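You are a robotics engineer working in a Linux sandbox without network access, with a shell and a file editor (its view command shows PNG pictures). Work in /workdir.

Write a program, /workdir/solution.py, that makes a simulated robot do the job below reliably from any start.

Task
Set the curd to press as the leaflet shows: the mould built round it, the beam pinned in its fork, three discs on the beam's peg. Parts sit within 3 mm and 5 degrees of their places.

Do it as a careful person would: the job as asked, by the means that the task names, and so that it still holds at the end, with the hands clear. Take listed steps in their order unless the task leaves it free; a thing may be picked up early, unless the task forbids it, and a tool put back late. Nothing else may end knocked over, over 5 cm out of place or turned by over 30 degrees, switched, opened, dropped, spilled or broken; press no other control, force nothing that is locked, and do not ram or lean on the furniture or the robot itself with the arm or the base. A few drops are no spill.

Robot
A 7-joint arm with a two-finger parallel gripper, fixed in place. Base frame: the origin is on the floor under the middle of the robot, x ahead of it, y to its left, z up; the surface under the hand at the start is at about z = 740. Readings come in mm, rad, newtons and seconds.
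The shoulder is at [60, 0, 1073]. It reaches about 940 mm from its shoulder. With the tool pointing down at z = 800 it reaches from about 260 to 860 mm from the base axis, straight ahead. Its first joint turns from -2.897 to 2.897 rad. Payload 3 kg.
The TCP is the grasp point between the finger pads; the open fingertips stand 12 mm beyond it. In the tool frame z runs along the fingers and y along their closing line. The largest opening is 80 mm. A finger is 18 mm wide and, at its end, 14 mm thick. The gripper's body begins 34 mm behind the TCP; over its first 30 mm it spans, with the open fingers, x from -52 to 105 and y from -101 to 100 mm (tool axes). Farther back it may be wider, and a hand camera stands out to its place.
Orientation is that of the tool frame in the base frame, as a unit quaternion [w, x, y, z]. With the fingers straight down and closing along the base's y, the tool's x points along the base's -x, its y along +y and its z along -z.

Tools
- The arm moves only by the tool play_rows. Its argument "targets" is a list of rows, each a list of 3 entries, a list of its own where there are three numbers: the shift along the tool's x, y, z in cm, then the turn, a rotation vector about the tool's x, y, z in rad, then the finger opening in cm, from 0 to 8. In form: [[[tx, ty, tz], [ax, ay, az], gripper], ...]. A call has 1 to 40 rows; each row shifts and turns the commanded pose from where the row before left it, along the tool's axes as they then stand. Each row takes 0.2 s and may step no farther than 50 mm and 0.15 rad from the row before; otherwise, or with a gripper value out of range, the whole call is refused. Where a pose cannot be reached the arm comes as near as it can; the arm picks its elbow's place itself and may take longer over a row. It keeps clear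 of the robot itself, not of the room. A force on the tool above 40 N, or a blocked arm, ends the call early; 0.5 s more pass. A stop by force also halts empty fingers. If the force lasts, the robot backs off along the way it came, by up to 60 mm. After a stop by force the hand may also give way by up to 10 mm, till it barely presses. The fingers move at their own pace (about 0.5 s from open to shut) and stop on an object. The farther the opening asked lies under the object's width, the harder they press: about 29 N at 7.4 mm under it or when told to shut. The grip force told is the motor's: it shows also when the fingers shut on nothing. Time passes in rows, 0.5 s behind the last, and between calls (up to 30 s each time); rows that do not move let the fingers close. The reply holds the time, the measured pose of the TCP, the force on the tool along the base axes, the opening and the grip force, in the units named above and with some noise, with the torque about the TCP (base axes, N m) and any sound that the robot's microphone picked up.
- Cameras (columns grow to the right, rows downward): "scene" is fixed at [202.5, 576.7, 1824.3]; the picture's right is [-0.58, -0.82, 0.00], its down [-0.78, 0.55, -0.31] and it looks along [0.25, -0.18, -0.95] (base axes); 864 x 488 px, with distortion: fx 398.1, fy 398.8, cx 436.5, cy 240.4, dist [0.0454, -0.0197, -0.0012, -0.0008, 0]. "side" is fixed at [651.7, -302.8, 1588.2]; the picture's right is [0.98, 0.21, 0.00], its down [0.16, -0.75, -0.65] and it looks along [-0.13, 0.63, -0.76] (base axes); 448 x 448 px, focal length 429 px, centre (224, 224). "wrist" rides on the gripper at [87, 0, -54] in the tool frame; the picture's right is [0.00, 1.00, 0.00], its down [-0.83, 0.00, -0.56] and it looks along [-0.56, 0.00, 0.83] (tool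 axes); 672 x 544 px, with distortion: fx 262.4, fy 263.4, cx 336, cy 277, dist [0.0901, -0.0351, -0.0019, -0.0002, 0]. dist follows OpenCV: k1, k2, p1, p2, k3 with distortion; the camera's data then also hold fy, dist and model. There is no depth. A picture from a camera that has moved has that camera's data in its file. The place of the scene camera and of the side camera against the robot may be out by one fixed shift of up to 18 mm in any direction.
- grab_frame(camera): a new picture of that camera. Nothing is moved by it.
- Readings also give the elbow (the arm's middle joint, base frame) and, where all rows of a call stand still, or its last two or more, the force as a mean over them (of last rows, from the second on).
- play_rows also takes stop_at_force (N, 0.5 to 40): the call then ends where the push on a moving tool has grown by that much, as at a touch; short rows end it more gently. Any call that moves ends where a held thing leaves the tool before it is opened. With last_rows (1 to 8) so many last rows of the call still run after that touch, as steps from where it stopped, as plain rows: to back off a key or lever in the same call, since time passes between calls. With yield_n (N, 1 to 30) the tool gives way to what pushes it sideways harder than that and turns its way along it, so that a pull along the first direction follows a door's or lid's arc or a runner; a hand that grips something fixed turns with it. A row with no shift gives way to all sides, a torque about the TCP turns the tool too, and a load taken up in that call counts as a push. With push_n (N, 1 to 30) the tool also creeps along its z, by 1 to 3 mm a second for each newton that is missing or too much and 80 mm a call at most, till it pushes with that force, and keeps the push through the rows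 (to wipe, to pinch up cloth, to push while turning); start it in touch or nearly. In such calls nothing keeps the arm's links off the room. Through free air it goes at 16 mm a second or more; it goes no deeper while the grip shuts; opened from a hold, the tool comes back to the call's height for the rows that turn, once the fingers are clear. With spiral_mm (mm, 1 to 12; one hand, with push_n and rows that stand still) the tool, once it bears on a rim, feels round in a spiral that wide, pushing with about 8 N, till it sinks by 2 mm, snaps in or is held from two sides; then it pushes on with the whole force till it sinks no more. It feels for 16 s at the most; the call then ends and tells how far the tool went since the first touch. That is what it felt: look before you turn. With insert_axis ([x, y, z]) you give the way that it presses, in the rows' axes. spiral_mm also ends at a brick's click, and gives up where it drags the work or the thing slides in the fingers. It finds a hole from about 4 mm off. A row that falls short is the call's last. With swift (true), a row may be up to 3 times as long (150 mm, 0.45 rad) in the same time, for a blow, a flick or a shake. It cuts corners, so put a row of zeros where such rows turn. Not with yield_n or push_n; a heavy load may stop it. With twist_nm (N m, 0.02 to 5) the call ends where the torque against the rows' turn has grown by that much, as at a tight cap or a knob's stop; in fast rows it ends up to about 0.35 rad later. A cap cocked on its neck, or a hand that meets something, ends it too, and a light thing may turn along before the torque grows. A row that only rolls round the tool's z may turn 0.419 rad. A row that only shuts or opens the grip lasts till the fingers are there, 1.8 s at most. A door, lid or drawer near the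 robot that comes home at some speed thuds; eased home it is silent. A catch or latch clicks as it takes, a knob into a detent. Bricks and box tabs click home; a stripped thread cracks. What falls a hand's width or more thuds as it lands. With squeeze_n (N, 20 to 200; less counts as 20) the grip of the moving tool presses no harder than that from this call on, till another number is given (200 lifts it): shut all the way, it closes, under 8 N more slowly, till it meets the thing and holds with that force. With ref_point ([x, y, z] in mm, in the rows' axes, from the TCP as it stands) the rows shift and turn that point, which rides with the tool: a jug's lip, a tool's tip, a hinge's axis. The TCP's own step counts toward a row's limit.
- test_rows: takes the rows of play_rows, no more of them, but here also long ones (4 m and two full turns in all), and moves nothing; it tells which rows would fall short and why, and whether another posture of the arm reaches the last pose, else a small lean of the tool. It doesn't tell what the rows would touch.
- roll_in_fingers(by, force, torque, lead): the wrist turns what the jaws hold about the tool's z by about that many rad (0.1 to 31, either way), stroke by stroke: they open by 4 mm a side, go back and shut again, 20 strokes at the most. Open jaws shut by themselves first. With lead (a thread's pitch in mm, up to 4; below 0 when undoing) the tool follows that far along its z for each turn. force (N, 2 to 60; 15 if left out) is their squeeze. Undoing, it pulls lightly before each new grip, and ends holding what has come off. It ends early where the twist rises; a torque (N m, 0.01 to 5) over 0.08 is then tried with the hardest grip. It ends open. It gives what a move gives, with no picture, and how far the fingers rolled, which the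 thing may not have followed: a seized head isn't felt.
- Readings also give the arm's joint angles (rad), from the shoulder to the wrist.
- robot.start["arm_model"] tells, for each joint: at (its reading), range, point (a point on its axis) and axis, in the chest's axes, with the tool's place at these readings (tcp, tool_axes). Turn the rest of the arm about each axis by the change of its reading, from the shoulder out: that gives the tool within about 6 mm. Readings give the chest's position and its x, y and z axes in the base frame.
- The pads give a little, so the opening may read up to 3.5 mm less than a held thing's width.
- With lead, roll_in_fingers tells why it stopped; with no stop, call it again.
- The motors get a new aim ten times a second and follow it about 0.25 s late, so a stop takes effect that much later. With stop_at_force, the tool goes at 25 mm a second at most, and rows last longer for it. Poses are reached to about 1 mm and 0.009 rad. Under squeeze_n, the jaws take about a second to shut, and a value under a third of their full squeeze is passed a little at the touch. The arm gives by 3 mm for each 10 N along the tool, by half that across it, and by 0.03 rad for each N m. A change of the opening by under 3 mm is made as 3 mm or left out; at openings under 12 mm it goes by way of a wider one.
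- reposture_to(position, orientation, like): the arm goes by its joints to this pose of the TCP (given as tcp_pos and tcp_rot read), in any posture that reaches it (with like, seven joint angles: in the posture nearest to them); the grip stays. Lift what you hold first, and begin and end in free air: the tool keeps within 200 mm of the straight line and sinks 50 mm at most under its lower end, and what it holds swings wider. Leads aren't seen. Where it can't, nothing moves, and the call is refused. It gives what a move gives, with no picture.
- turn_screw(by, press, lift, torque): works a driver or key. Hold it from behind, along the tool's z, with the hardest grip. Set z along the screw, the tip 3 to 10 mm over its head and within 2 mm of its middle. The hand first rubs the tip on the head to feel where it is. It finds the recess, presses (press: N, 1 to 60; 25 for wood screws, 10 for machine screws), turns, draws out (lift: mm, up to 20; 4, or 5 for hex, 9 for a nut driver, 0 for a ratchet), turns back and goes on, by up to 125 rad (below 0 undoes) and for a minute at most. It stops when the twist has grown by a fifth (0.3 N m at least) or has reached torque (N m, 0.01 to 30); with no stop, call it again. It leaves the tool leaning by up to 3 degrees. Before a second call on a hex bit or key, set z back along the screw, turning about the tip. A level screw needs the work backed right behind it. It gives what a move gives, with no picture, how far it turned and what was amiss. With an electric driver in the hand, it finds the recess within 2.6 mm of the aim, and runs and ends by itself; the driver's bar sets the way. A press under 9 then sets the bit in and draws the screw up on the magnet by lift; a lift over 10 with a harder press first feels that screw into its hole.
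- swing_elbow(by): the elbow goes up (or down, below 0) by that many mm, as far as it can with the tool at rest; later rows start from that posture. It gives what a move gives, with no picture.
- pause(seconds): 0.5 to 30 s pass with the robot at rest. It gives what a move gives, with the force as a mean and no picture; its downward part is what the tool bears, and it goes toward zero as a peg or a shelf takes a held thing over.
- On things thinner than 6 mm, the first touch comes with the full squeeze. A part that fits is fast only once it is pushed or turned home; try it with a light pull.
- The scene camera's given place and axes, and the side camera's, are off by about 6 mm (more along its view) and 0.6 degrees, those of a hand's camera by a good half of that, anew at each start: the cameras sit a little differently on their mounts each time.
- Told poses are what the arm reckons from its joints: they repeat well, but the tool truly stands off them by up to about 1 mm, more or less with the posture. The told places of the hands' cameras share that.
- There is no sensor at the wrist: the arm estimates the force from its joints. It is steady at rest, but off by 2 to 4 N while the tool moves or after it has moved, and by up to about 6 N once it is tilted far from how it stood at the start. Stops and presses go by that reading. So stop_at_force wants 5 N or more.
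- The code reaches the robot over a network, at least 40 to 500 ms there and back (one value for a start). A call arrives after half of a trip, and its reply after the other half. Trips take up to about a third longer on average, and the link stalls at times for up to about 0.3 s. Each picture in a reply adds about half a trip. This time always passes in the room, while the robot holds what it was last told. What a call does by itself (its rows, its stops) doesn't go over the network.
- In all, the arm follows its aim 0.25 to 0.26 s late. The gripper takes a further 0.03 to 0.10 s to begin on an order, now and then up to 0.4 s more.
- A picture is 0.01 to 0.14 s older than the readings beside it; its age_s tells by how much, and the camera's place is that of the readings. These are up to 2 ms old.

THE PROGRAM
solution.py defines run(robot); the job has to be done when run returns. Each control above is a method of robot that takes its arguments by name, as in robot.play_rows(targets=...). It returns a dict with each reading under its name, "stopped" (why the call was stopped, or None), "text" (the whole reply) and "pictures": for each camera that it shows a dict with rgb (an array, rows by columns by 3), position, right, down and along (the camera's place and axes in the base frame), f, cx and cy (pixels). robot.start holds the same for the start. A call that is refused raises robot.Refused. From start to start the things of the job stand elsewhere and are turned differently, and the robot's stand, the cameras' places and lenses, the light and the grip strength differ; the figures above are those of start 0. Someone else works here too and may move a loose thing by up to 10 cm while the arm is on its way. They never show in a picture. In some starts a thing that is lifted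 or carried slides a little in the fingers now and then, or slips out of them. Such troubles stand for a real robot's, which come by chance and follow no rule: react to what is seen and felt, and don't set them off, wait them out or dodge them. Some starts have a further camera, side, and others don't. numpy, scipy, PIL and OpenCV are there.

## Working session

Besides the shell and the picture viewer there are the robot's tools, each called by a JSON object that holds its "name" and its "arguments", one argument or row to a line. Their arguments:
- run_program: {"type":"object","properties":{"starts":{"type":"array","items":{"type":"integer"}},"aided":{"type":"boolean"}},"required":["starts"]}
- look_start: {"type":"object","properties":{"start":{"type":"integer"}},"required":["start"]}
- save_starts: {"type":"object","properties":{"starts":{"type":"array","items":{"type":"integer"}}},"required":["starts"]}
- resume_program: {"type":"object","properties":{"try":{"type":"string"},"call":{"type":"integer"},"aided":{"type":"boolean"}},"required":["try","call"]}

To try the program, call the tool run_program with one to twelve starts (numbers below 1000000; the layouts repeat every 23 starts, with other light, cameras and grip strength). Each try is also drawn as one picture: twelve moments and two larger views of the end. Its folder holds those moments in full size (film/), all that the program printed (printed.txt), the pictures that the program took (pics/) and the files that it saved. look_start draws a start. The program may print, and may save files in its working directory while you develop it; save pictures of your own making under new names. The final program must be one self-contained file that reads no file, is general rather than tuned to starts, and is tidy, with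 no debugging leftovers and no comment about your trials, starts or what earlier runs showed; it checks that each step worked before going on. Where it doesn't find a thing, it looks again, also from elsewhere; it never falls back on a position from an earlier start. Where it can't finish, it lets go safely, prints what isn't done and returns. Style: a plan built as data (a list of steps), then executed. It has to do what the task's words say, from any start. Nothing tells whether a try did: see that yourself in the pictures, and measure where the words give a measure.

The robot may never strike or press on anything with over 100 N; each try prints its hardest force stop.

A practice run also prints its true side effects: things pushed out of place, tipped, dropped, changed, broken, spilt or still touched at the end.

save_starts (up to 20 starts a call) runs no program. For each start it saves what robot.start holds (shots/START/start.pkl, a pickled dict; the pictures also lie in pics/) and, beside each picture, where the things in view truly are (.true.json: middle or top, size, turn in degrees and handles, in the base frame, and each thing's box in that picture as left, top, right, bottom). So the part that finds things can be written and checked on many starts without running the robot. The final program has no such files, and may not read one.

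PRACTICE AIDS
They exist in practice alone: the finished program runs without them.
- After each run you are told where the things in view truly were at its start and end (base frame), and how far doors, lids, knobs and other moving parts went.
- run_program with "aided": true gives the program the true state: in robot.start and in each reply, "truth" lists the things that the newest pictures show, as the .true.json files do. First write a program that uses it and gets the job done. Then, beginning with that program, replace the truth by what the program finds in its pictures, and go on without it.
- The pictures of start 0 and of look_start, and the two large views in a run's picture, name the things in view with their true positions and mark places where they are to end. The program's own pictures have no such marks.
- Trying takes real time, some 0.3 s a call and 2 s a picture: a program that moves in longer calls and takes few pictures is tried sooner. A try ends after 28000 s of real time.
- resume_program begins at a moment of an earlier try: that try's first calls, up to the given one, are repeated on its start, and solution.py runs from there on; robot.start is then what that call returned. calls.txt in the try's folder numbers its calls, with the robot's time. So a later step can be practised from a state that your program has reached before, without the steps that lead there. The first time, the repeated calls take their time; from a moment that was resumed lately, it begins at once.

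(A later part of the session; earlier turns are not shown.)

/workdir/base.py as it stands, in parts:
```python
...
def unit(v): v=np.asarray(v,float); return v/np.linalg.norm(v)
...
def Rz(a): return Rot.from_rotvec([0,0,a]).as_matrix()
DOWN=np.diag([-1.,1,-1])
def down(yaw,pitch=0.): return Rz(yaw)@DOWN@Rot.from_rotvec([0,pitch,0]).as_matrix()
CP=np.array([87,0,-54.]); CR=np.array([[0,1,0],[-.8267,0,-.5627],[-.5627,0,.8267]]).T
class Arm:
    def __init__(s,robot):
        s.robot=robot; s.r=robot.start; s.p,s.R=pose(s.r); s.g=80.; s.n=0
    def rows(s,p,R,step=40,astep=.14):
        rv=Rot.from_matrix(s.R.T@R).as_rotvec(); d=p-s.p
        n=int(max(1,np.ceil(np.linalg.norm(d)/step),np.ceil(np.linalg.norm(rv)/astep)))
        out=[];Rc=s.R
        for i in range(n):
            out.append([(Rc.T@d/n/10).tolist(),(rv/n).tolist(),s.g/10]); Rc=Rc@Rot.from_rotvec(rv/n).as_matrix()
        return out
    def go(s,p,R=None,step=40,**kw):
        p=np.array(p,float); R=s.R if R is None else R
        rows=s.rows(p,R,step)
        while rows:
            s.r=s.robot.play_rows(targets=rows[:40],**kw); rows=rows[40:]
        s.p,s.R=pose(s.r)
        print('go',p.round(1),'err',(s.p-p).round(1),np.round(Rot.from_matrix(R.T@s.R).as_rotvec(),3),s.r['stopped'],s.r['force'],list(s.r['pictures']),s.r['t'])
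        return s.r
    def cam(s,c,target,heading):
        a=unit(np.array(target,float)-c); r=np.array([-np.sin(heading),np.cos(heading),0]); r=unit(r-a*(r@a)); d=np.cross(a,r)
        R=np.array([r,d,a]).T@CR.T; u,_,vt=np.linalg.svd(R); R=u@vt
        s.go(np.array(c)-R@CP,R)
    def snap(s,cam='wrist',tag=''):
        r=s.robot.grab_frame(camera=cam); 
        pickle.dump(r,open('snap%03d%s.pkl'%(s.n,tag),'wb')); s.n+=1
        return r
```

View /workdir/v/a.png

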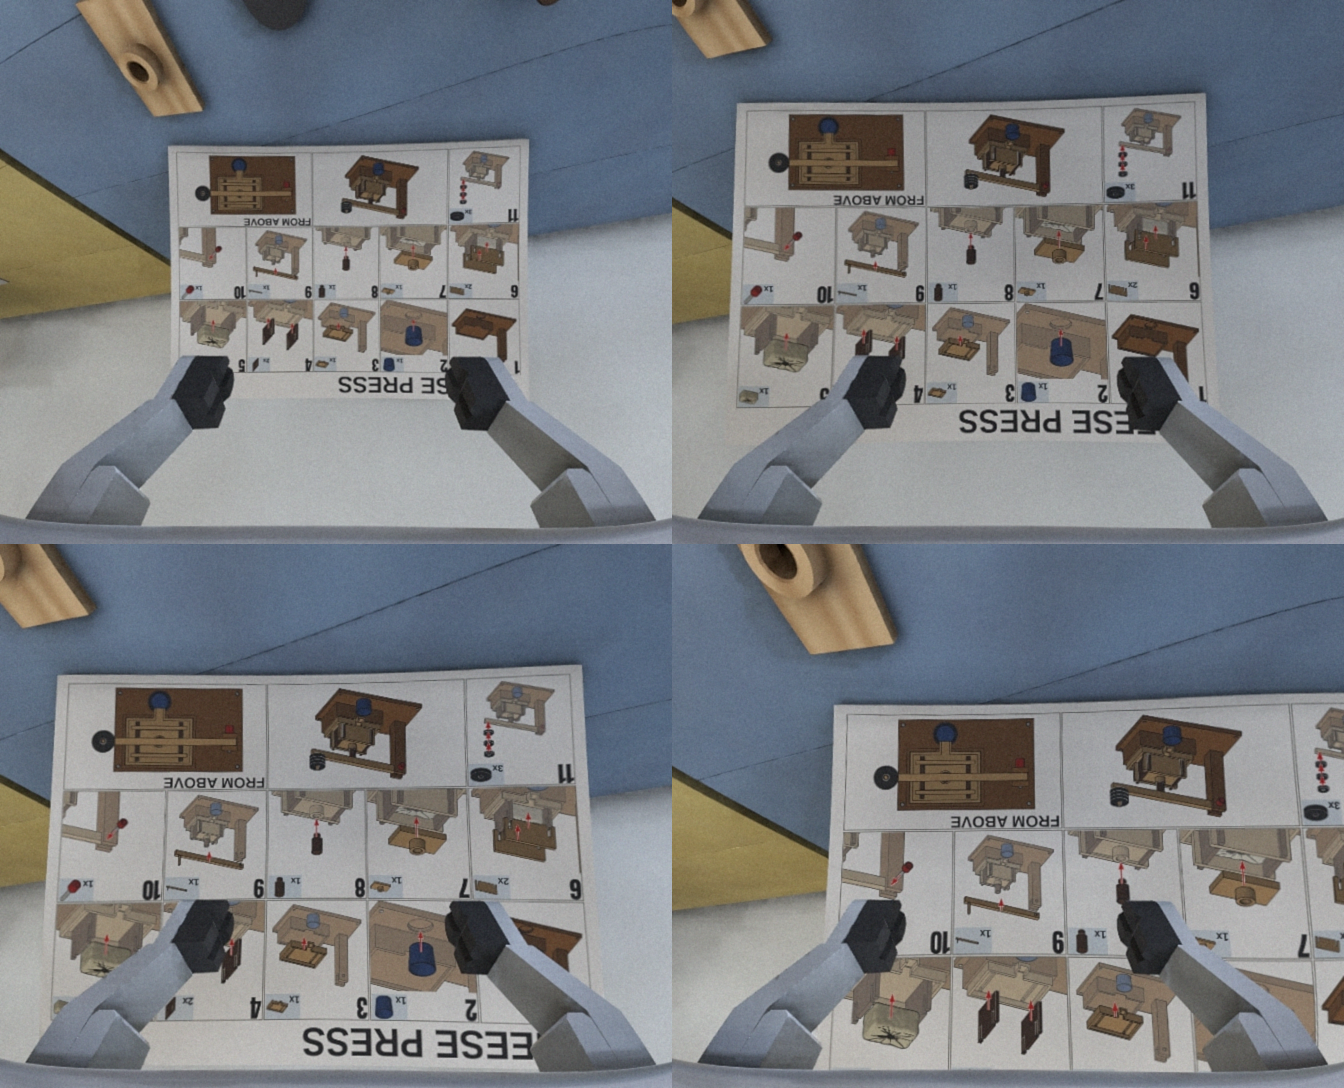

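```bash
cd /workdir; cat > cam.py <<'E'
import pickle,numpy as np,cv2
def ray(p,u,v):
    K=np.array([[p['f'],0,p['cx']],[0,p.get('fy',p['f']),p['cy']],[0,0,1]])
    x,y=cv2.undistortPoints(np.array([[[u,v]]],float),K,np.array(p.get('dist',np.zeros(5)),float))[0,0]
    return np.array(p['right'])*x+np.array(p['down'])*y+np.array(p['along'])
def atz(p,u,v,z):
    r=ray(p,u,v); return np.array(p['position'])+r*(z-p['position'][2])/r[2]
def tri(L):
    A=np.zeros((3,3));b=np.zeros(3)
    for p,u,v in L:
        r=ray(p,u,v);r/=np.linalg.norm(r);M=np.eye(3)-np.outer(r,r);A+=M;b+=M@p['position']
    return np.linalg.solve(A,b)
def start(s): return pickle.load(open(f'/workdir/shots/{s}/start.pkl','rb'))
E
python3 - <<'E'
from cam import *
for s,c in [(1,[(448,105),(633,203)]),(9,[(374,140),(546,92)]),(15,[(439,97),(642,95)]),(3,[(528,90),(648,220)]),(13,[(289,398),(487,387)])]:
    p=start(s)['pictures']['scene']; print(s,[atz(p,*u,745).round() for u in c])
P=[pickle.load(open('runs/004_start0/snap%03d.pkl'%i,'rb'))['pictures']['wrist'] for i in (0,8)]
print(tri([(P[0],168,146),(P[1],58,131)]),tri([(P[0],529,139),(P[1],582,121)]),tri([(P[0],338,392),(P[1],304,512)]))
E
```

```text
1 [array([558., 444., 745.]), array([933., 143., 745.])]
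9 [array([585., 498., 745.]), array([895., 206., 745.])]
15 [array([700., 274., 745.]), array([ 780., -146.,  745.])]
3 [array([824., 373., 745.]), array([805., -57., 745.])]
13 [array([835., 308., 745.]), array([524., 585., 745.])]
[914.0709242  294.75101099 744.84914302] [707.14285518 663.99446058 743.07572654] [941.90014299 540.61736479 999.25866032]
```

```bash
cd /workdir; cat base.py > solution.py; cat >> solution.py <<'E'
def run(robot):
    A=Arm(robot)
    a=np.array([700,274,745.]); b=np.array([780,-146,745.]); u=unit(b-a); back=np.array([-u[1],u[0],0]); h=np.arctan2(back[1],back[0])
    up=unit(back*145+np.array([0,0,255.])); n=np.cross(u,up)
    if n[2]<0:n=-n
    m=(a+b)/2+up*150
    A.cam(m+n*330,m,h)
    for v in (250,170,100):
        for x in (70,160,260,350):
            t=a+u*x+up*(v)
            A.cam(t+n*140+up*(0 if v>100 else 40),t,h); A.snap()
    A.go([529,100,1100],down(0))
E
```

```text
(no output)
```

{"name": "run_program", "arguments": {
  "starts": [15]
}}

```text
start 15: the program ran to its end; ended at 32 s after 26 calls; force stops 0; side effects: none; picture: runs/005_start15/film.png
truly, at the start (base frame, mm): whey beaker middle [630.0, 240.0, 762.0], turned 79.0 degrees; drain board middle [688.0, 426.0, 752.0], turned 148.0 degrees; short mould board middle [363.0, 506.0, 779.0], turned -14.0 degrees; short mould board middle [372.0, 543.0, 779.0], turned -14.0 degrees; curd bundle middle [525.0, -83.0, 762.0], turned -159.0 degrees; long mould board middle [382.0, 580.0, 776.0], turned -14.0 degrees; long mould board middle [391.0, 617.0, 776.0], turned -14.0 degrees; pressing board middle [456.0, -222.0, 755.0], turned -56.0 degrees; pressing peg middle [590.0, 75.0, 761.0], turned 134.0 degrees; press beam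 middle [306.0, 238.0, 774.0], turned -93.0 degrees; hinge pin middle [419.0, -125.0, 762.0], turned -92.0 degrees; iron disc middle [312.0, 5.0, 746.0], turned -104.0 degrees; iron disc middle [518.0, 70.0, 746.0], turned -103.0 degrees; iron disc middle [329.0, -176.0, 746.0], turned 62.0 degrees; board rack middle [377.0, 562.0, 750.0], turned -14.0 degrees
truly, at the end (base frame, mm): whey beaker middle [630.0, 240.0, 762.0], turned 79.0 degrees; drain board middle [688.0, 426.0, 752.0], turned 148.0 degrees; short mould board middle [363.0, 506.0, 779.0], turned -14.0 degrees; short mould board middle [372.0, 543.0, 779.0], turned -14.0 degrees; curd bundle middle [525.0, -83.0, 762.0], turned -159.0 degrees; long mould board middle [382.0, 580.0, 776.0], turned -14.0 degrees; long mould board middle [391.0, 617.0, 776.0], turned -14.0 degrees; pressing board middle [456.0, -222.0, 755.0], turned -56.0 degrees; pressing peg middle [590.0, 75.0, 761.0], turned 134.0 degrees; press beam middle [306.0, 238.0, 774.0], turned -93.0 degrees; hinge pin middle [419.0, -125.0, 762.0], turned -92.0 degrees; iron disc middle [312.0, 5.0, 746.0], turned -104.0 degrees; iron disc middle [518.0, 70.0, 746.0], turned -103.0 degrees; iron disc middle [329.0, -176.0, 746.0], turned 62.0 degrees; leaflet middle [831.0, 86.0, 873.0], turned -80.0 degrees; pin rest middle [419.0, -95.0, 752.0], turned -92.0 degrees
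go [ 631.1   43.3 1028.4] err [0.4 1.2 0.3] [ 0.006  0.001 -0.002] None [-0.5, -1.6, 0.3] [] 3.1
go [ 815.   224.7 1021.4] err [-0.3 -1.4  1.2] [-0.003 -0.     0.002] None [-1.3, -0.4, 0.1] [] 5.9
go [ 831.9  136.2 1021.4] err [-0.5 -0.3 -0.3] [-0.006  0.002  0.   ] None [-1.0, 0.4, -0.5] [] 7.2
go [ 850.6   38.  1021.4] err [0.3 2.  0.1] [ 0.007 -0.001 -0.   ] None [0.5, 0.2, -0.2] [] 9.3
go [ 867.4  -50.4 1021.4] err [-0.  -0.8 -0.6] [-0.003 -0.     0.004] None [0.1, 1.4, -0.2] [] 10.8
go [776.2 217.3 951.8] err [-0.8 -1.6 -0.5] [-0.006 -0.003 -0.004] None [0.6, 1.0, 0.9] [] 13.9
go [793.  128.8 951.8] err [-0.   1.8  0.7] [ 0.009 -0.003 -0.001] None [0.2, -2.2, -1.6] [] 16.2
go [811.7  30.6 951.8] err [-0.2 -0.  -0.2] [-0.002  0.006  0.002] None [-0.5, 0.3, -1.1] [] 18.3
go [828.6 -57.8 951.8] err [ 0.4 -0.5  0.1] [0.003 0.    0.001] None [0.0, 0.1, 1.5] [] 20.4
go [755.  213.2 898.1] err [-1.  -0.7  0.3] [-0.001 -0.003 -0.003] None [-0.2, 0.1, 0.1] [] 23.5
go [771.9 124.8 898.1] err [ 0.2 -0.  -0. ] [-0.005 -0.004 -0.004] None [0.2, -0.9, 0.1] [] 24.8
go [790.6  26.6 898.1] err [-0.2  0.6  0.3] [-0.002  0.005  0.001] None [-1.1, 0.8, 0.0] [] 26.2
go [807.4 -61.8 898.1] err [-0.7  1.   0.3] [ 0.001 -0.003  0.001] None [-0.3, -0.2, 0.8] [] 28.3
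go [ 529.  100. 1100.] err [ 0.5 -0.1 -0.2] [ 0.006 -0.002  0.002] None [-0.1, 1.0, 0.4] [] 31.9
```

```bash
cd /workdir; cat > leaf.py <<'E'
from cam import *
def proj(p,X):
    X=np.asarray(X,float)-p['position']; z=X@np.array(p['along']); x=X@np.array(p['right'])/z; y=X@np.array(p['down'])/z
    k=p.get('dist',np.zeros(5)); r2=x*x+y*y; f=1+k[0]*r2+k[1]*r2*r2
    xd=x*f+2*k[2]*x*y+k[3]*(r2+2*x*x); yd=y*f+k[2]*(r2+2*y*y)+2*k[3]*x*y
    return p['f']*xd+p['cx'],p.get('fy',p['f'])*yd+p['cy']
if __name__=='__main__':
  for r,rows in enumerate([(0,1,2,3),(4,5,6,7),(8,9,10,11)]):
    ims=[cv2.resize(pickle.load(open('runs/005_start15/snap%03d.pkl'%i,'rb'))['pictures']['wrist']['rgb'][::-1,::-1,::-1][150:460,110:560],None,fx=2,fy=2,interpolation=cv2.INTER_CUBIC) for i in rows]
    cv2.imwrite(f'v/l{r}.png',np.clip(np.vstack([np.hstack(ims[:2]),np.hstack(ims[2:])])*1.35,0,255))
E
python3 leaf.py
```

```text
[ WARN:0@0.113] global loadsave.cpp:1063 imwrite_ Unsupported depth image for selected encoder is fallbacked to CV_8U.
```

View /workdir/v/l0.png

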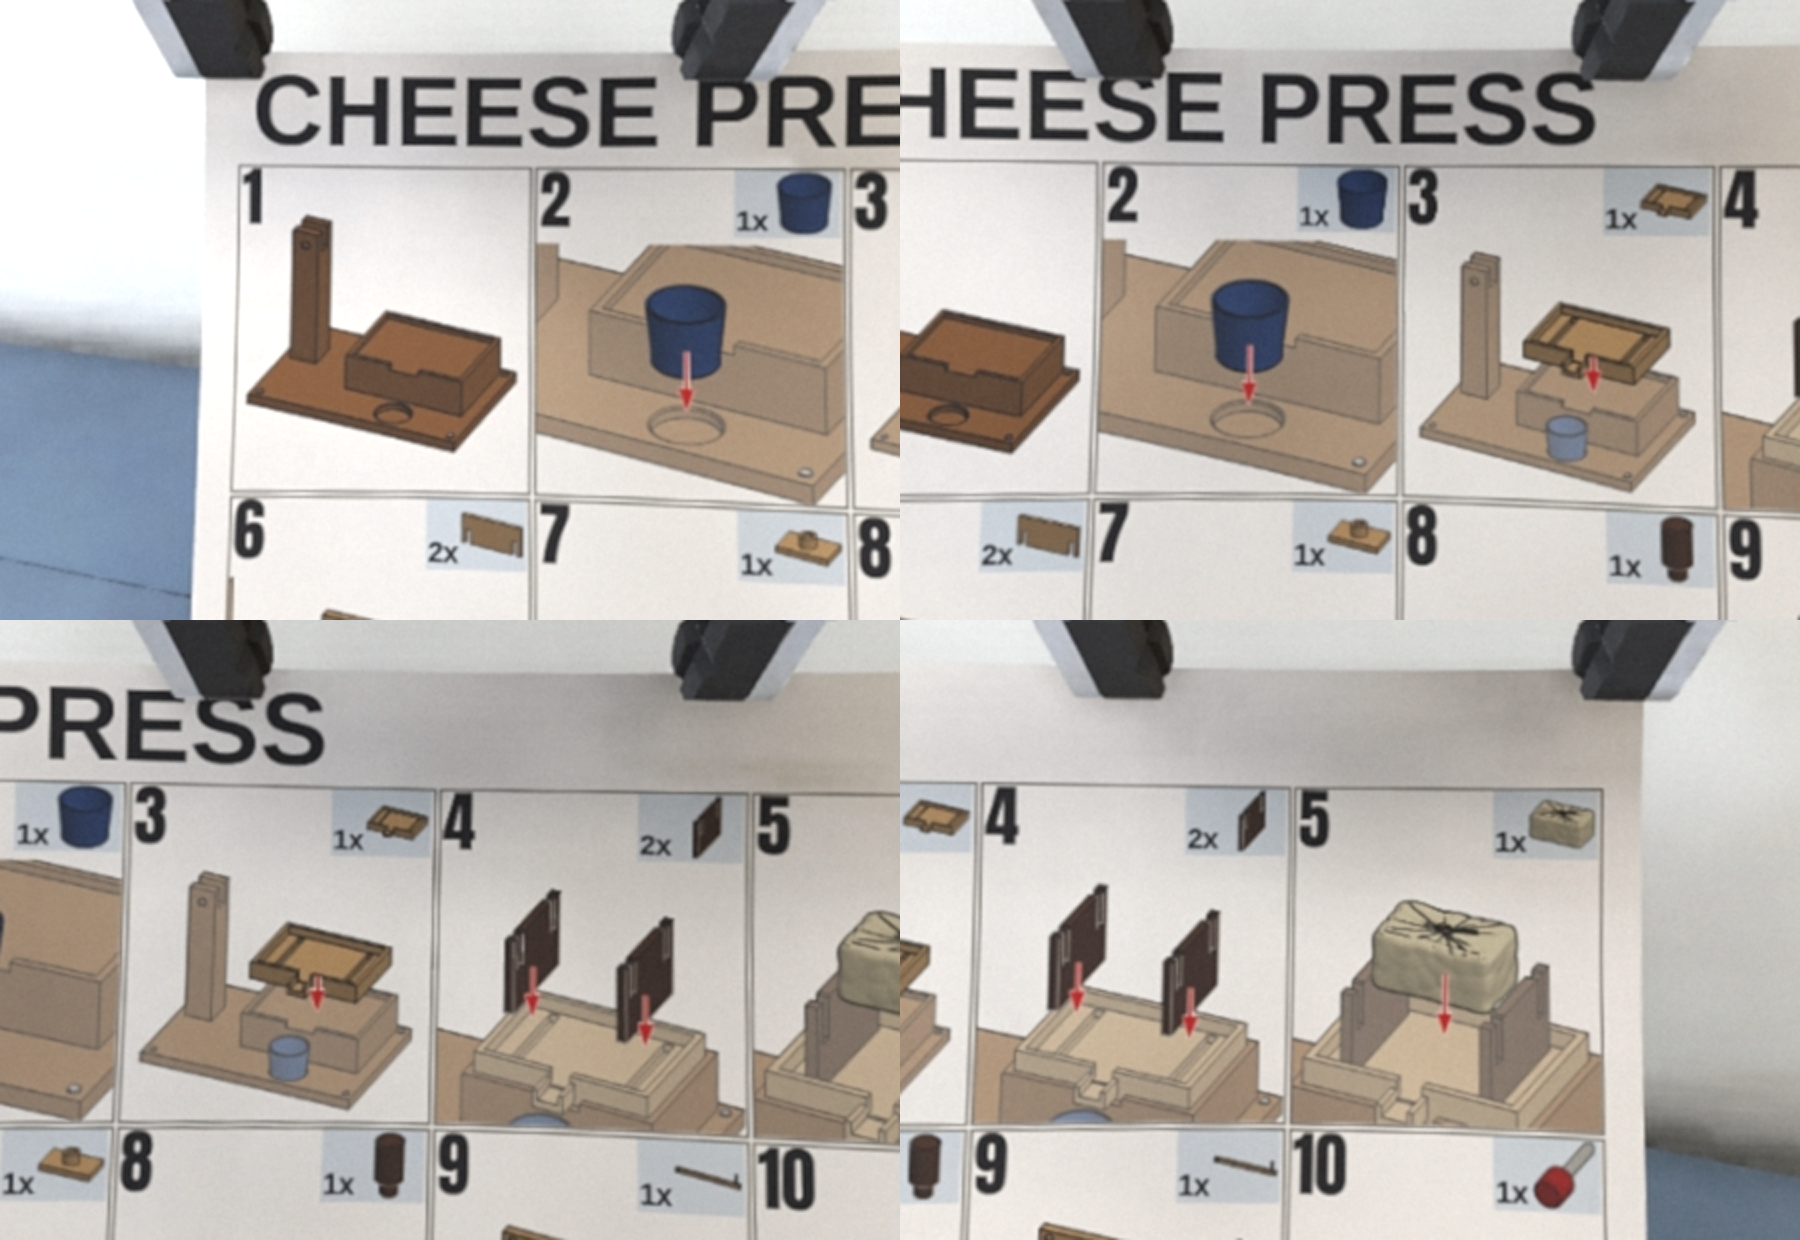

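View /workdir/v/l2.png

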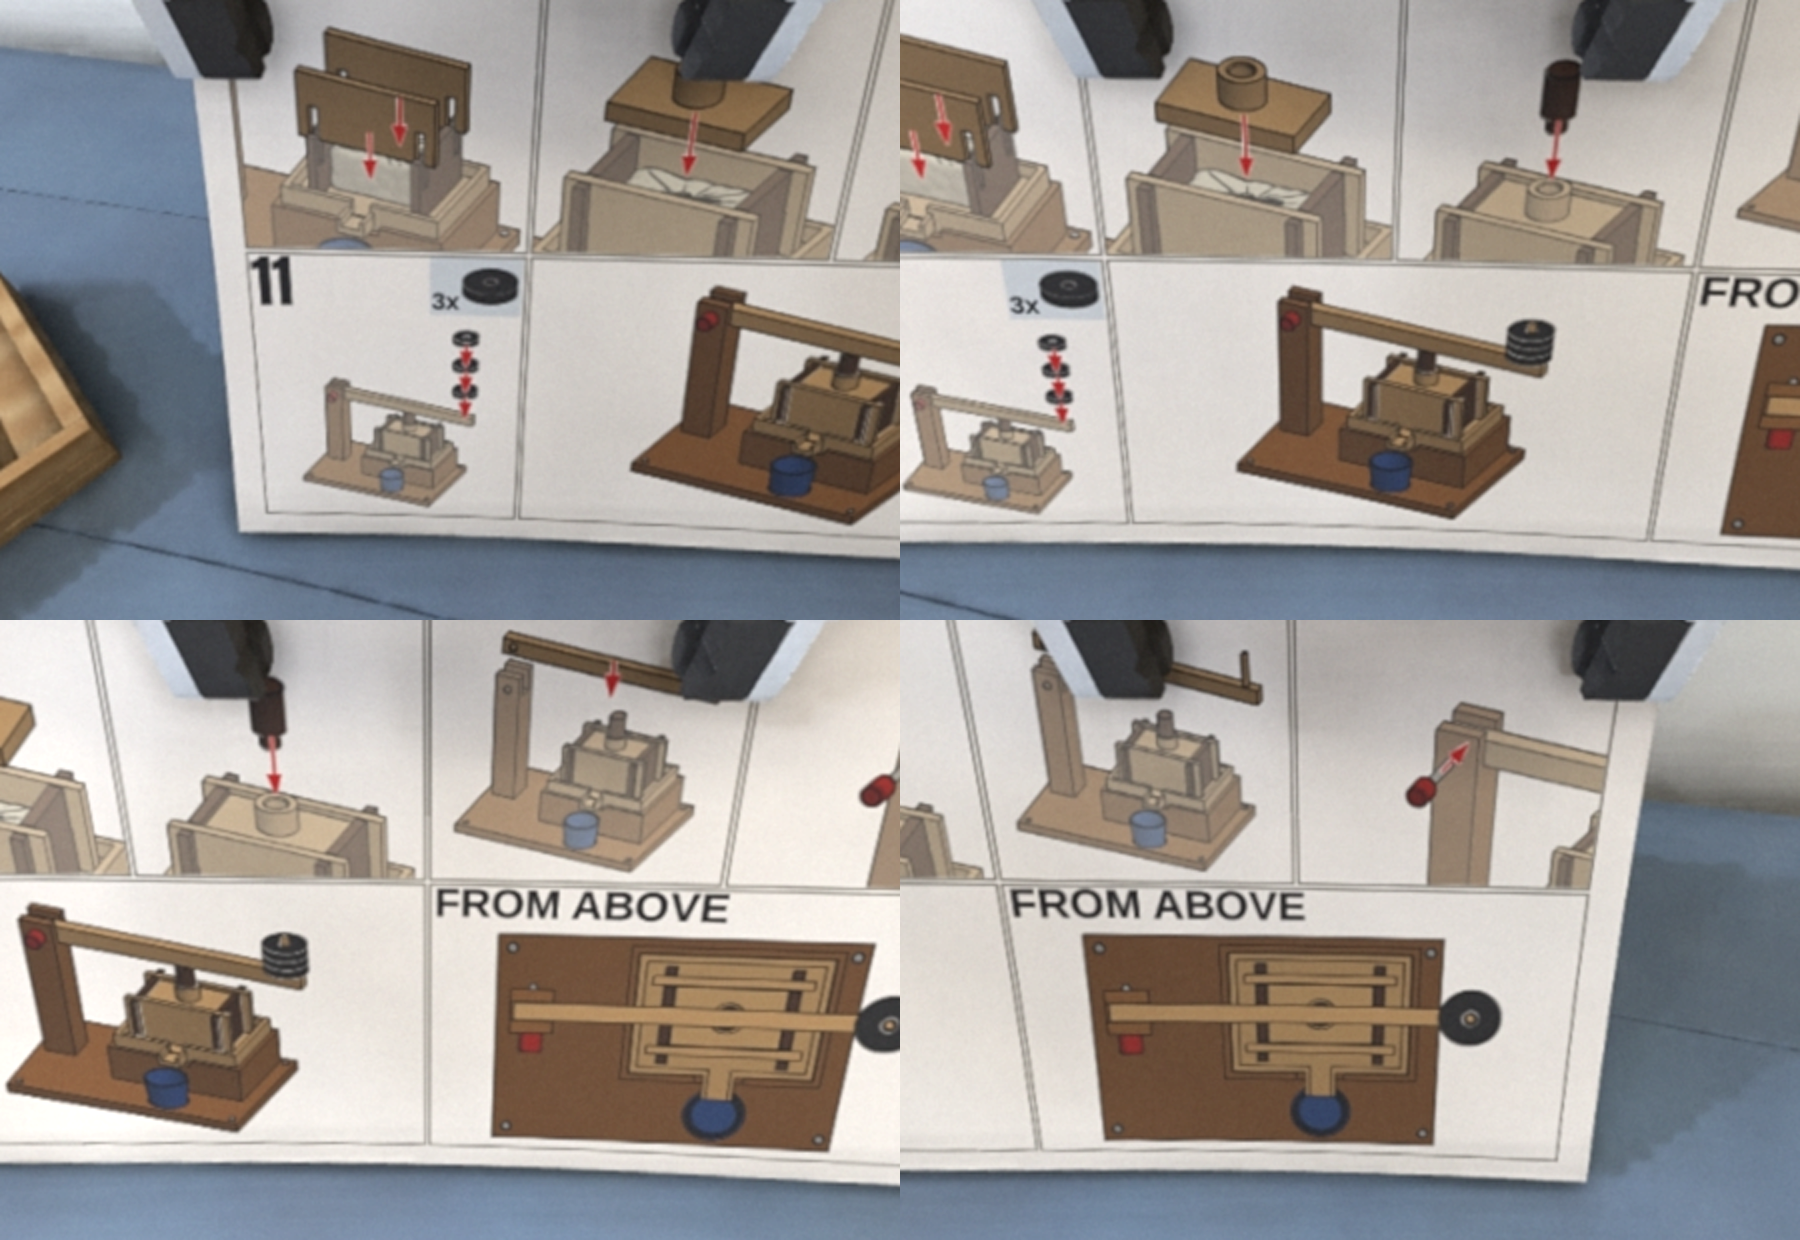

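```bash
cd /workdir; cat base.py > solution.py; cat >> solution.py <<'E'
def run(robot):
    A=Arm(robot)
    def view(t,h,el,d,tag,safe=None):
        h=np.radians(h); el=np.radians(el); t=np.array(t,float)
        a=np.array([np.cos(h)*np.cos(el),np.sin(h)*np.cos(el),-np.sin(el)])
        if safe:
            A.go([A.p[0],A.p[1],max(safe,A.p[2])])
            A.cam(t-a*d+[0,0,max(0,safe+60-(t-a*d)[2])],t+[0,0,max(0,safe+60-(t-a*d)[2])],h)
        A.cam(t-a*d,t,h); A.snap(tag=tag)
    A.go([300,-200,1100],down(0)); A.snap('scene','scene')
    for h,el,d in ((0,56,380),(0,90,330),(90,56,380),(170,60,380),(-70,60,380),(45,45,380)):
        view([450,240,800],h,el,d,'base')
    A.go([450,100,1100],down(0))
    for t,name in (([590,75,761],'peg'),([419,-110,755],'pin'),([456,-222,755],'pboard'),([525,-83,762],'curd'),([312,5,746],'disc')):
        for h,el,d in ((0,90,170),(-60,50,190),(60,50,190)):
            view(t,h-20,el,d,name,safe=900)
    view([590,75,761],-60,35,230,'peg',safe=900)
    A.go([450,100,1100],down(0))
E
```

```text
(no output)
```

{"name": "run_program", "arguments": {
  "starts": [15],
  "aided": true
}}

```text
start 15: the program ran to its end; ended at 63 s after 80 calls; force stops 0; side effects: none; picture: runs/006_start15/film.png
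truly, at the start (base frame, mm): whey beaker middle [630.0, 240.0, 762.0], turned 79.0 degrees; drain board middle [688.0, 426.0, 752.0], turned 148.0 degrees; short mould board middle [363.0, 506.0, 779.0], turned -14.0 degrees; short mould board middle [372.0, 543.0, 779.0], turned -14.0 degrees; curd bundle middle [525.0, -83.0, 762.0], turned -159.0 degrees; long mould board middle [382.0, 580.0, 776.0], turned -14.0 degrees; long mould board middle [391.0, 617.0, 776.0], turned -14.0 degrees; pressing board middle [456.0, -222.0, 755.0], turned -56.0 degrees; pressing peg middle [590.0, 75.0, 761.0], turned 134.0 degrees; press beam middle [306.0, 238.0, 774.0], turned -93.0 degrees; hinge pin middle [419.0, -125.0, 762.0], turned -92.0 degrees; iron disc middle [312.0, 5.0, 746.0], turned -104.0 degrees; iron disc middle [518.0, 70.0, 746.0], turned -103.0 degrees; iron disc middle [329.0, -176.0, 746.0], turned 62.0 degrees; board rack middle [377.0, 562.0, 750.0], turned -14.0 degrees
truly, at the end (base frame, mm): whey beaker middle [630.0, 240.0, 762.0], turned 79.0 degrees; drain board middle [688.0, 426.0, 752.0], turned 148.0 degrees; short mould board middle [363.0, 506.0, 779.0], turned -14.0 degrees; short mould board middle [372.0, 543.0, 779.0], turned -14.0 degrees; curd bundle middle [525.0, -83.0, 762.0], turned -159.0 degrees; long mould board middle [382.0, 580.0, 776.0], turned -14.0 degrees; long mould board middle [391.0, 617.0, 776.0], turned -14.0 degrees; pressing board middle [456.0, -222.0, 755.0], turned -56.0 degrees; pressing peg middle [590.0, 75.0, 761.0], turned 134.0 degrees; press beam middle [306.0, 238.0, 774.0], turned -93.0 degrees; hinge pin middle [419.0, -125.0, 762.0], turned -92.0 degrees; iron disc middle [312.0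, 5.0, 746.0], turned -104.0 degrees; iron disc middle [518.0, 70.0, 746.0], turned -103.0 degrees; iron disc middle [329.0, -176.0, 746.0], turned 62.0 degrees; pin rest middle [419.0, -95.0, 752.0], turned -92.0 degrees
 0.1] [] 40.0
go [ 450.8 -192.3  855.6] err [-38.8 393.5 152. ] [-0.018  0.084 -0.242] None [0.8, 0.1, 0.1] [] 40.8
go [ 412.   201.2 1007.6] err [0.  0.  0.1] [0. 0. 0.] None [1.1, 0.2, 0.1] [] 41.7
go [ 432.9 -241.4  915. ] err [-21.9 442.5  92.5] [0.106 0.055 1.849] None [1.0, 0.6, 0.1] [] 42.5
go [ 432.9 -241.4  855.6] err [-22.5 441.9 151.8] [0.106 0.055 1.849] None [0.6, 0.8, -0.1] [] 43.3
go [ 410.4  200.5 1007.4] err [0. 0. 0.] [0. 0. 0.] None [0.8, 0.8, 0.0] [] 44.2
go [564.  -97.2 866.4] err [-153.3  296.5  141.1] [-0.237 -0.582  0.781] None [0.9, 1.2, 0.0] [] 45.0
go [564.  -97.2 838.4] err [-153.3  296.7  168.2] [-0.23  -0.577  0.783] None [1.3, 0.9, 0.6] [] 45.8
go [ 410.7  199.5 1006.6] err [ 0.1 -0.1  0. ] [0. 0. 0.] None [1.4, 1.0, 0.6] [] 46.7
go [519.8 -53.3 915. ] err [-106.3  244.2   88.5] [-0.008  0.076 -0.224] None [0.6, -0.8, 0.4] [] 47.5
go [519.8 -53.3 862.6] err [-104.1  237.1  136.8] [-0.006  0.071 -0.205] None [-0.2, 0.2, -0.4] [] 48.3
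go [415.7 183.8 999.4] err [-0.1  0.2 -0.1] [ 0.001 -0.003 -0.002] None [-0.4, 1.1, -0.2] [] 49.2
go [ 501.9 -102.4  915. ] err [-86.3 286.4  84.3] [0.13  0.054 1.883] None [-0.7, 1.0, -0.1] [] 50.0
go [ 501.9 -102.4  862.6] err [-86.3 286.4 136.7] [0.13  0.054 1.883] None [-0.4, 1.0, -0.2] [] 50.8
go [415.6 184.  999.3] err [0. 0. 0.] [0. 0. 0.] None [-0.6, 1.1, -0.3] [] 51.7
go [351.   -9.2 866.4] err [ 63.5 193.1 132.9] [-0.231 -0.588  0.822] None [-0.8, 0.3, 0.2] [] 52.5
go [351.   -9.2 822.4] err [ 62.7 192.8 175.9] [-0.231 -0.588  0.822] None [-0.7, 0.2, -0.5] [] 53.3
go [413.7 183.6 998.3] err [0.  0.  0.1] [0. 0. 0.] None [-0.9, 0.1, -0.5] [] 54.2
go [306.8  34.7 915. ] err [46.7 67.1 36.3] [ 0.     0.028 -0.091] None [-1.1, -1.1, 0.1] [] 55.6
go [306.8  34.7 846.6] err [38.4 58.8 87.6] [ 0.002  0.02  -0.065] None [0.4, 1.2, 1.1] [] 56.4
go [345.2  93.5 934.2] err [0.2 0.2 0.1] [0. 0. 0.] None [0.1, 1.0, 1.5] [] 57.5
go [288.9 -14.4 915. ] err [ 55.1 108.8  19.3] [0.188 0.021 2.021] None [0.6, 1.1, 1.6] [] 58.3
go [288.9 -14.4 846.6] err [ 55.1 110.1  87.6] [0.188 0.022 2.011] None [0.2, 0.6, 1.2] [] 59.1
go [344.   95.7 934.2] err [0. 0. 0.] [ 0.    -0.     0.003] None [0.1, 0.8, 1.1] [] 60.0
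go [546.  151.1 940.3] err [-180.5  -47.3   -5.1] [0.066 0.247 0.25 ] None [0.5, 0.7, 1.1] [] 60.8
go [546.  151.1 873.3] err [-172.   -44.5   58.9] [0.067 0.227 0.242] None [-0.1, 0.8, 0.1] [] 61.6
go [ 450.  100. 1100.] err [ -76.2    7.4 -166.7] [ 0.09  -0.112  1.286] None [0.4, 0.6, 0.1] [] 62.5
```

```bash
cd /workdir; head -22 runs/006_start15/printed.txt | cut -c1-150; ls runs/006_start15/film
```

```text
go [ 300. -200. 1100.] err [-0.4  0.7  0.6] [-0.002  0.    -0.002] None [-0.5, -0.4, 0.3] [] 3.3
go [ 324.3  240.  1060.7] err [ 0.6 -0.4 -1.5] [ 0.006 -0.002  0.004] None [-0.8, 0.4, -0.4] [] 6.5
go [ 491.5  240.  1036.4] err [ 0.8  0.3 -0.8] [-0.001 -0.001 -0.002] None [1.2, 1.7, 0.4] [] 8.2
go [ 450.   114.3 1060.7] err [-0.5  0.2 -0.1] [ 0.003 -0.004 -0.006] None [0.8, 0.3, -0.3] [] 11.3
go [ 555.6  221.4 1068.8] err [ 1.4 -0.7 -0.1] [-0.005 -0.011 -0.   ] None [-0.4, 1.1, 0.8] [] 14.1
go [ 413.3  340.8 1068.8] err [-0.   1.  -0.9] [-0.004 -0.003  0.002] None [-0.3, 0.5, 0.6] [] 18.1
go [ 327.6  117.6 1031.9] err [ 73.2 195.1  31.6] [0.099 0.141 1.756] None [0.4, 0.3, 1.3] [] 19.6
go [ 450.  100. 1100.] err [-50.2 211.7 -35.3] [-0.052  0.025  0.97 ] None [0.4, 0.4, 0.8] [] 20.6
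go [ 399.8  311.7 1064.7] err [0. 0. 0.] [0. 0. 0.] None [0.4, 0.3, 0.6] [] 21.4
go [629.   60.8 866.4] err [-229.   249.8  197.1] [-0.23  -0.545  0.588] None [1.1, 0.2, 0.3] [] 22.1
go [629.   60.8 837.4] err [-228.8  249.   225.1] [-0.23  -0.545  0.588] None [0.9, -0.2, 0.1] [] 22.9
go [ 400.2  309.8 1062.5] err [0.  0.  0.1] [0. 0. 0.] None [1.2, 0.0, 0.0] [] 23.9
go [584.8 104.7 915. ] err [-174.9  193.2  138.2] [-0.04   0.135 -0.387] None [-0.7, -0.5, 0.3] [] 24.6
go [584.8 104.7 861.6] err [-163.2  179.5  178.8] [-0.036  0.125 -0.35 ] None [0.6, 0.0, -0.1] [] 25.4
go [ 421.6  284.2 1040.4] err [-0.3  0.3 -0.2] [-0.002  0.001 -0.001] None [0.2, 0.4, -0.5] [] 26.4
go [566.9  55.6 915. ] err [-145.6  228.9  125.2] [0.05  0.07  1.743] None [0.3, 0.4, -0.4] [] 27.2
go [566.9  55.6 861.6] err [-146.6  228.7  178.6] [0.05  0.07  1.744] None [0.7, 0.6, -0.2] [] 27.9
go [ 420.3  284.3 1040.2] err [0. 0. 0.] [ 0.    -0.    -0.001] None [0.7, 0.6, -0.2] [] 28.9
go [ 458.  -124.2  866.4] err [-38.3 406.1 172.8] [-0.237 -0.559  0.665] None [0.1, 0.6, 0.0] [] 29.7
go [ 458.  -124.2  831.4] err [-38.8 404.7 206. ] [-0.228 -0.555  0.665] None [0.6, 0.9, 0.2] [] 30.5
go [ 419.2  280.5 1037.4] err [0.  0.  0.1] [0. 0. 0.] None [0.8, 0.7, 0.3] [] 31.4
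go [413.8 -80.3 915. ] err [  2.8 316.9 108. ] [-0.024  0.11  -0.293] None [-0.3, 1.4, -0.6] [] 32.4
00_0s.png
01_3s.png
02_11s.png
03_18s.png
04_24s.png
05_29s.png
06_39s.png
07_44s.png
08_49s.png
09_54s.png
10_60s.png
11_63s.png
```

View /workdir/runs/006_start15/film.png

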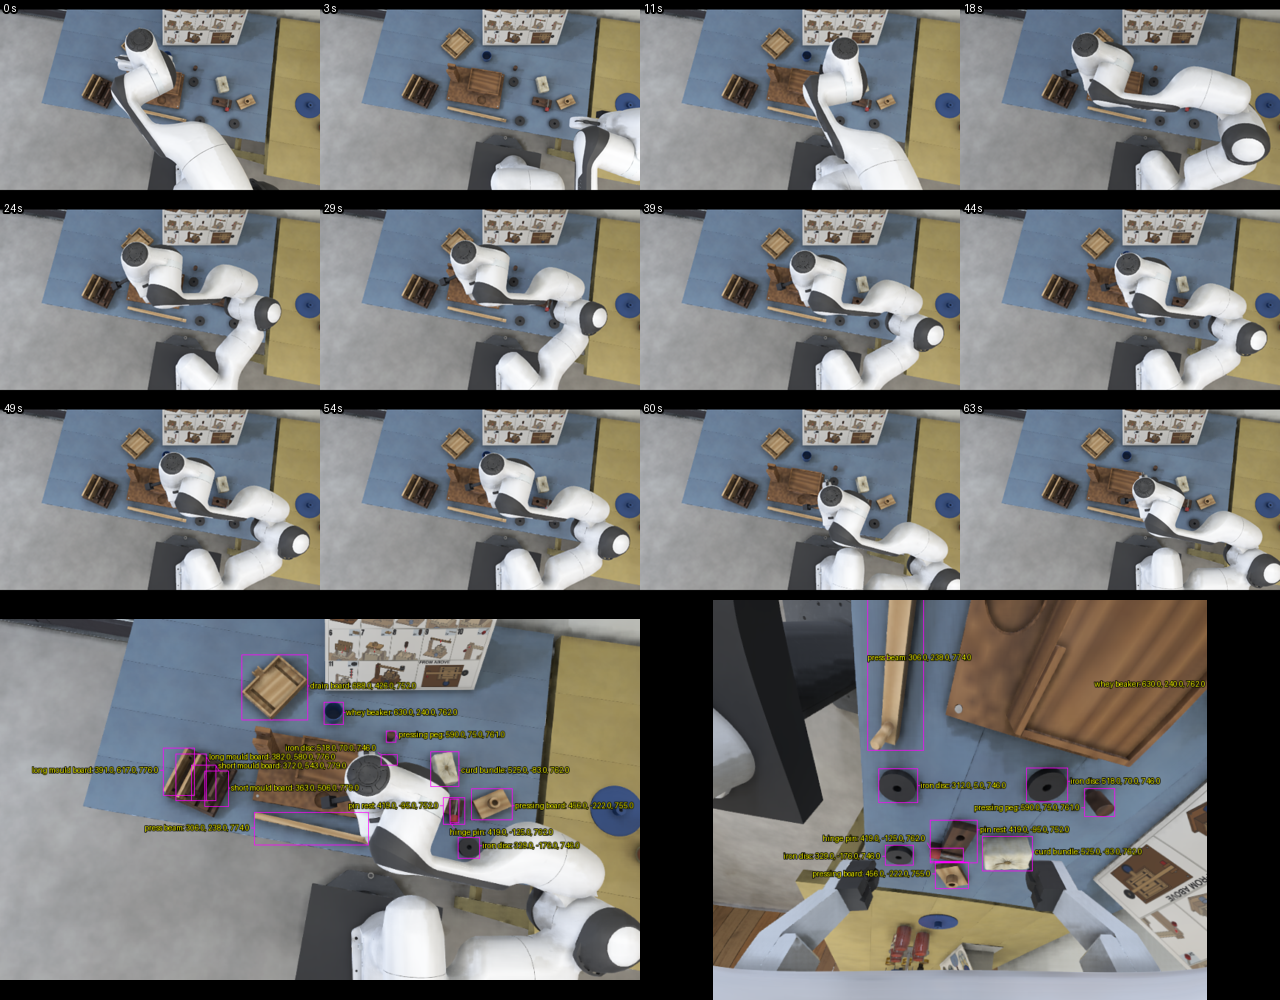

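```bash
cd /workdir; python3 - <<'E'
s=open('base.py').read()
a=s.index("    def rows("); b=s.index("    def go(")
s=s[:a]+'''    def rows(s,p,R,step=40,astep=.12):
        y0,t0=split(s.p,s.R); y1,t1=split(p,R); d=p-s.p
        n=int(max(1,np.ceil(np.linalg.norm(d)/step),np.ceil((abs(y1-y0)+np.linalg.norm(t1-t0))/astep)))
        out=[];Rc=s.R
        for i in range(1,n+1):
            Rn=Rz(y0+(y1-y0)*i/n)@Rot.from_rotvec(t0+(t1-t0)*i/n).as_matrix()@DOWN
            out.append([(Rc.T@d/n/10).tolist(),Rot.from_matrix(Rc.T@Rn).as_rotvec().tolist(),s.g/10]); Rc=Rn
        return out
'''+s[b:]
s=s.replace("class Arm",'''def split(p,R):
    x,y,z,w=Rot.from_matrix(R@DOWN).as_quat(); yaw=2*np.arctan2(z,w); mid=np.arctan2(p[1],p[0]-60)+.785
    yaw=mid+(yaw-mid+np.pi)%(2*np.pi)-np.pi
    return yaw,Rot.from_matrix(Rz(-yaw)@R@DOWN).as_rotvec()
class Arm''')
s=s.replace("print('go'","if np.linalg.norm(s.p-p)>3 or s.r['stopped']: print('go'")
open('base.py','w').write(s)
E
cat base.py > solution.py; cat >> solution.py <<'E'
def run(robot):
    A=Arm(robot)
    def view(t,h,el,d,tag,safe=None):
        h=np.radians(h); el=np.radians(el); t=np.array(t,float)
        a=np.array([np.cos(h)*np.cos(el),np.sin(h)*np.cos(el),-np.sin(el)])
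        if safe:
            A.go([A.p[0],A.p[1],max(safe,A.p[2])])
            A.cam(t-a*d+[0,0,max(0,safe+60-(t-a*d)[2])],t+[0,0,max(0,safe+60-(t-a*d)[2])],h)
        A.cam(t-a*d,t,h); A.snap(tag=tag)
    for h,el,d in ((0,56,330),(0,90,330),(90,56,330),(170,60,330),(45,45,330),(-60,60,350)):
        view([450,240,800],h,el,d,'base',safe=1050)
    for t,h,el,d in (([450,200,800],0,90,190),([400,200,770],0,50,220),([470,360,930],0,40,200),([470,360,930],90,56,200),([470,360,930],0,90,190)):
        view(t,h,el,d,'base',safe=1050)
    for t,h,el,d in (([377,562,770],76,60,230),([377,562,770],-14,90,200),([377,562,770],120,45,230),([377,562,770],170,55,230),([688,426,752],20,85,190),([688,426,752],70,55,230),([688,426,752],-10,56,230)):
        view(t,h,el,d,'rack',safe=1050)
    for t,h,el,d in (([310,360,760],0,50,230),([300,110,760],0,50,230),([306,238,760],0,90,330),([630,240,760],0,75,190),([630,240,760],70,56,200)):
        view(t,h,el,d,'beam',safe=1050)
    A.go([450,100,1100],down(0))
    for t,name in (([590,75,761],'peg'),([419,-110,755],'pin'),([456,-222,755],'pboard'),([525,-83,762],'curd'),([312,5,746],'disc')):
        for h,el,d in ((0,90,170),(-60,50,190),(60,50,190)):
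            view(t,h-20,el,d,name,safe=900)
    view([590,75,761],-30,30,250,'peg',safe=900)
    A.go([450,100,1100],down(0))
E
```

```text
(no output)
```

{"name": "run_program", "arguments": {
  "starts": [15],
  "aided": true
}}

```text
start 15: the program ran to its end; ended at 222 s after 158 calls; force stops 1, the hardest at 68 N; side effects: none; picture: runs/007_start15/film.png
truly, at the start (base frame, mm): whey beaker middle [630.0, 240.0, 762.0], turned 79.0 degrees; drain board middle [688.0, 426.0, 752.0], turned 148.0 degrees; short mould board middle [363.0, 506.0, 779.0], turned -14.0 degrees; short mould board middle [372.0, 543.0, 779.0], turned -14.0 degrees; curd bundle middle [525.0, -83.0, 762.0], turned -159.0 degrees; long mould board middle [382.0, 580.0, 776.0], turned -14.0 degrees; long mould board middle [391.0, 617.0, 776.0], turned -14.0 degrees; pressing board middle [456.0, -222.0, 755.0], turned -56.0 degrees; pressing peg middle [590.0, 75.0, 761.0], turned 134.0 degrees; press beam middle [306.0, 238.0, 774.0], turned -93.0 degrees; hinge pin middle [419.0, -125.0, 762.0], turned -92.0 degrees; iron disc middle [312.0, 5.0, 746.0], turned -104.0 degrees; iron disc middle [518.0, 70.0, 746.0], turned -103.0 degrees; iron disc middle [329.0, -176.0, 746.0], turned 62.0 degrees; board rack middle [377.0, 562.0, 750.0], turned -14.0 degrees
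truly, at the end (base frame, mm): whey beaker middle [630.0, 240.0, 762.0], turned 79.0 degrees; drain board middle [688.0, 426.0, 752.0], turned 148.0 degrees; short mould board middle [363.0, 506.0, 779.0], turned -14.0 degrees; short mould board middle [372.0, 543.0, 779.0], turned -14.0 degrees; curd bundle middle [525.0, -83.0, 762.0], turned -159.0 degrees; long mould board middle [382.0, 580.0, 776.0], turned -14.0 degrees; long mould board middle [391.0, 617.0, 776.0], turned -14.0 degrees; pressing board middle [456.0, -222.0, 755.0], turned -56.0 degrees; pressing peg middle [590.0, 75.0, 761.0], turned 134.0 degrees; press beam middle [306.0, 238.0, 774.0], turned -93.0 degrees; hinge pin middle [419.0, -125.0, 762.0], turned -92.0 degrees; iron disc middle [312.0, 5.0, 746.0], turned -104.0 degrees; iron disc middle [518.0, 70.0, 746.0], turned -103.0 degrees; iron disc middle [329.0, -176.0, 746.0], turned 62.0 degrees; pin rest middle [419.0, -95.0, 752.0], turned -92.0 degrees
go [410.5 503.9 895.8] err [0.1 0.2 8.1] [-0.     0.003  0.002] stopped in row 5: the force on the tool passed its limit at 68 N (the readings are from after the stop); the commanded pose is now the measured one [0.5, 0.3, -1.4] [] 79.3
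go [ 719.   437.3 1020.4] err [-113.    43.9   11.1] [ 0.397 -0.182 -0.891] None [0.1, 0.3, 0.5] [] 90.7
go [719.  437.3 851.7] err [-111.5   41.5  173.8] [ 0.389 -0.177 -0.869] None [-0.1, 0.3, 0.2] [] 91.5
go [ 607.5  478.8 1050. ] err [ -1.9  -1.5 -12.6] [-0.001 -0.001 -0.002] None [-0.2, 0.9, 1.0] [] 92.5
go [244.1 110.  891.2] err [  0.7   0.4 127.8] [0.004 0.004 0.006] None [-0.3, 1.0, -0.8] [] 113.5
go [306.8  34.7 915. ] err [ 7.2 -8.4 -2.5] [-0.009  0.119 -0.169] None [-0.8, 0.9, 0.7] [] 211.6
go [306.8  34.7 846.6] err [ 6.8 -5.7 52.2] [-0.005  0.093 -0.136] None [0.5, 0.5, 0.6] [] 212.4
go [288.9 -14.4 915. ] err [ 24.8  39.4 -13.1] [0.109 0.067 1.794] None [0.9, 0.5, 0.9] [] 214.3
go [288.9 -14.4 846.6] err [25.7 37.  51.9] [0.105 0.078 1.681] None [-0.8, 0.5, 0.7] [] 215.3
```

```bash
cd /workdir; cat > mont.py <<'E'
import pickle,cv2,numpy as np,glob,sys
def snap(run,i): return pickle.load(open(glob.glob(f'/workdir/runs/{run}*/snap{i:03d}*.pkl')[0],'rb'))['pictures']['wrist']
def tile(ims,n):
    ims=list(ims)
    while len(ims)%n: ims.append(ims[0]*0)
    return np.vstack([np.hstack(ims[i:i+n]) for i in range(0,len(ims),n)])
if __name__=='__main__':
    ims=[]
    for i in map(int,sys.argv[2:]):
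        im=(255*(snap(sys.argv[1],i)['rgb'][:440,36:636,::-1]/255.)**.8).astype(np.uint8).copy(); cv2.putText(im,str(i),(5,25),0,.8,(0,0,255),2); ims.append(im)
    cv2.imwrite('v/a.png',tile(ims,3))
E
python3 mont.py 007 0 1 2 4 6 7 8 9 10
```

```text
(no output)
```

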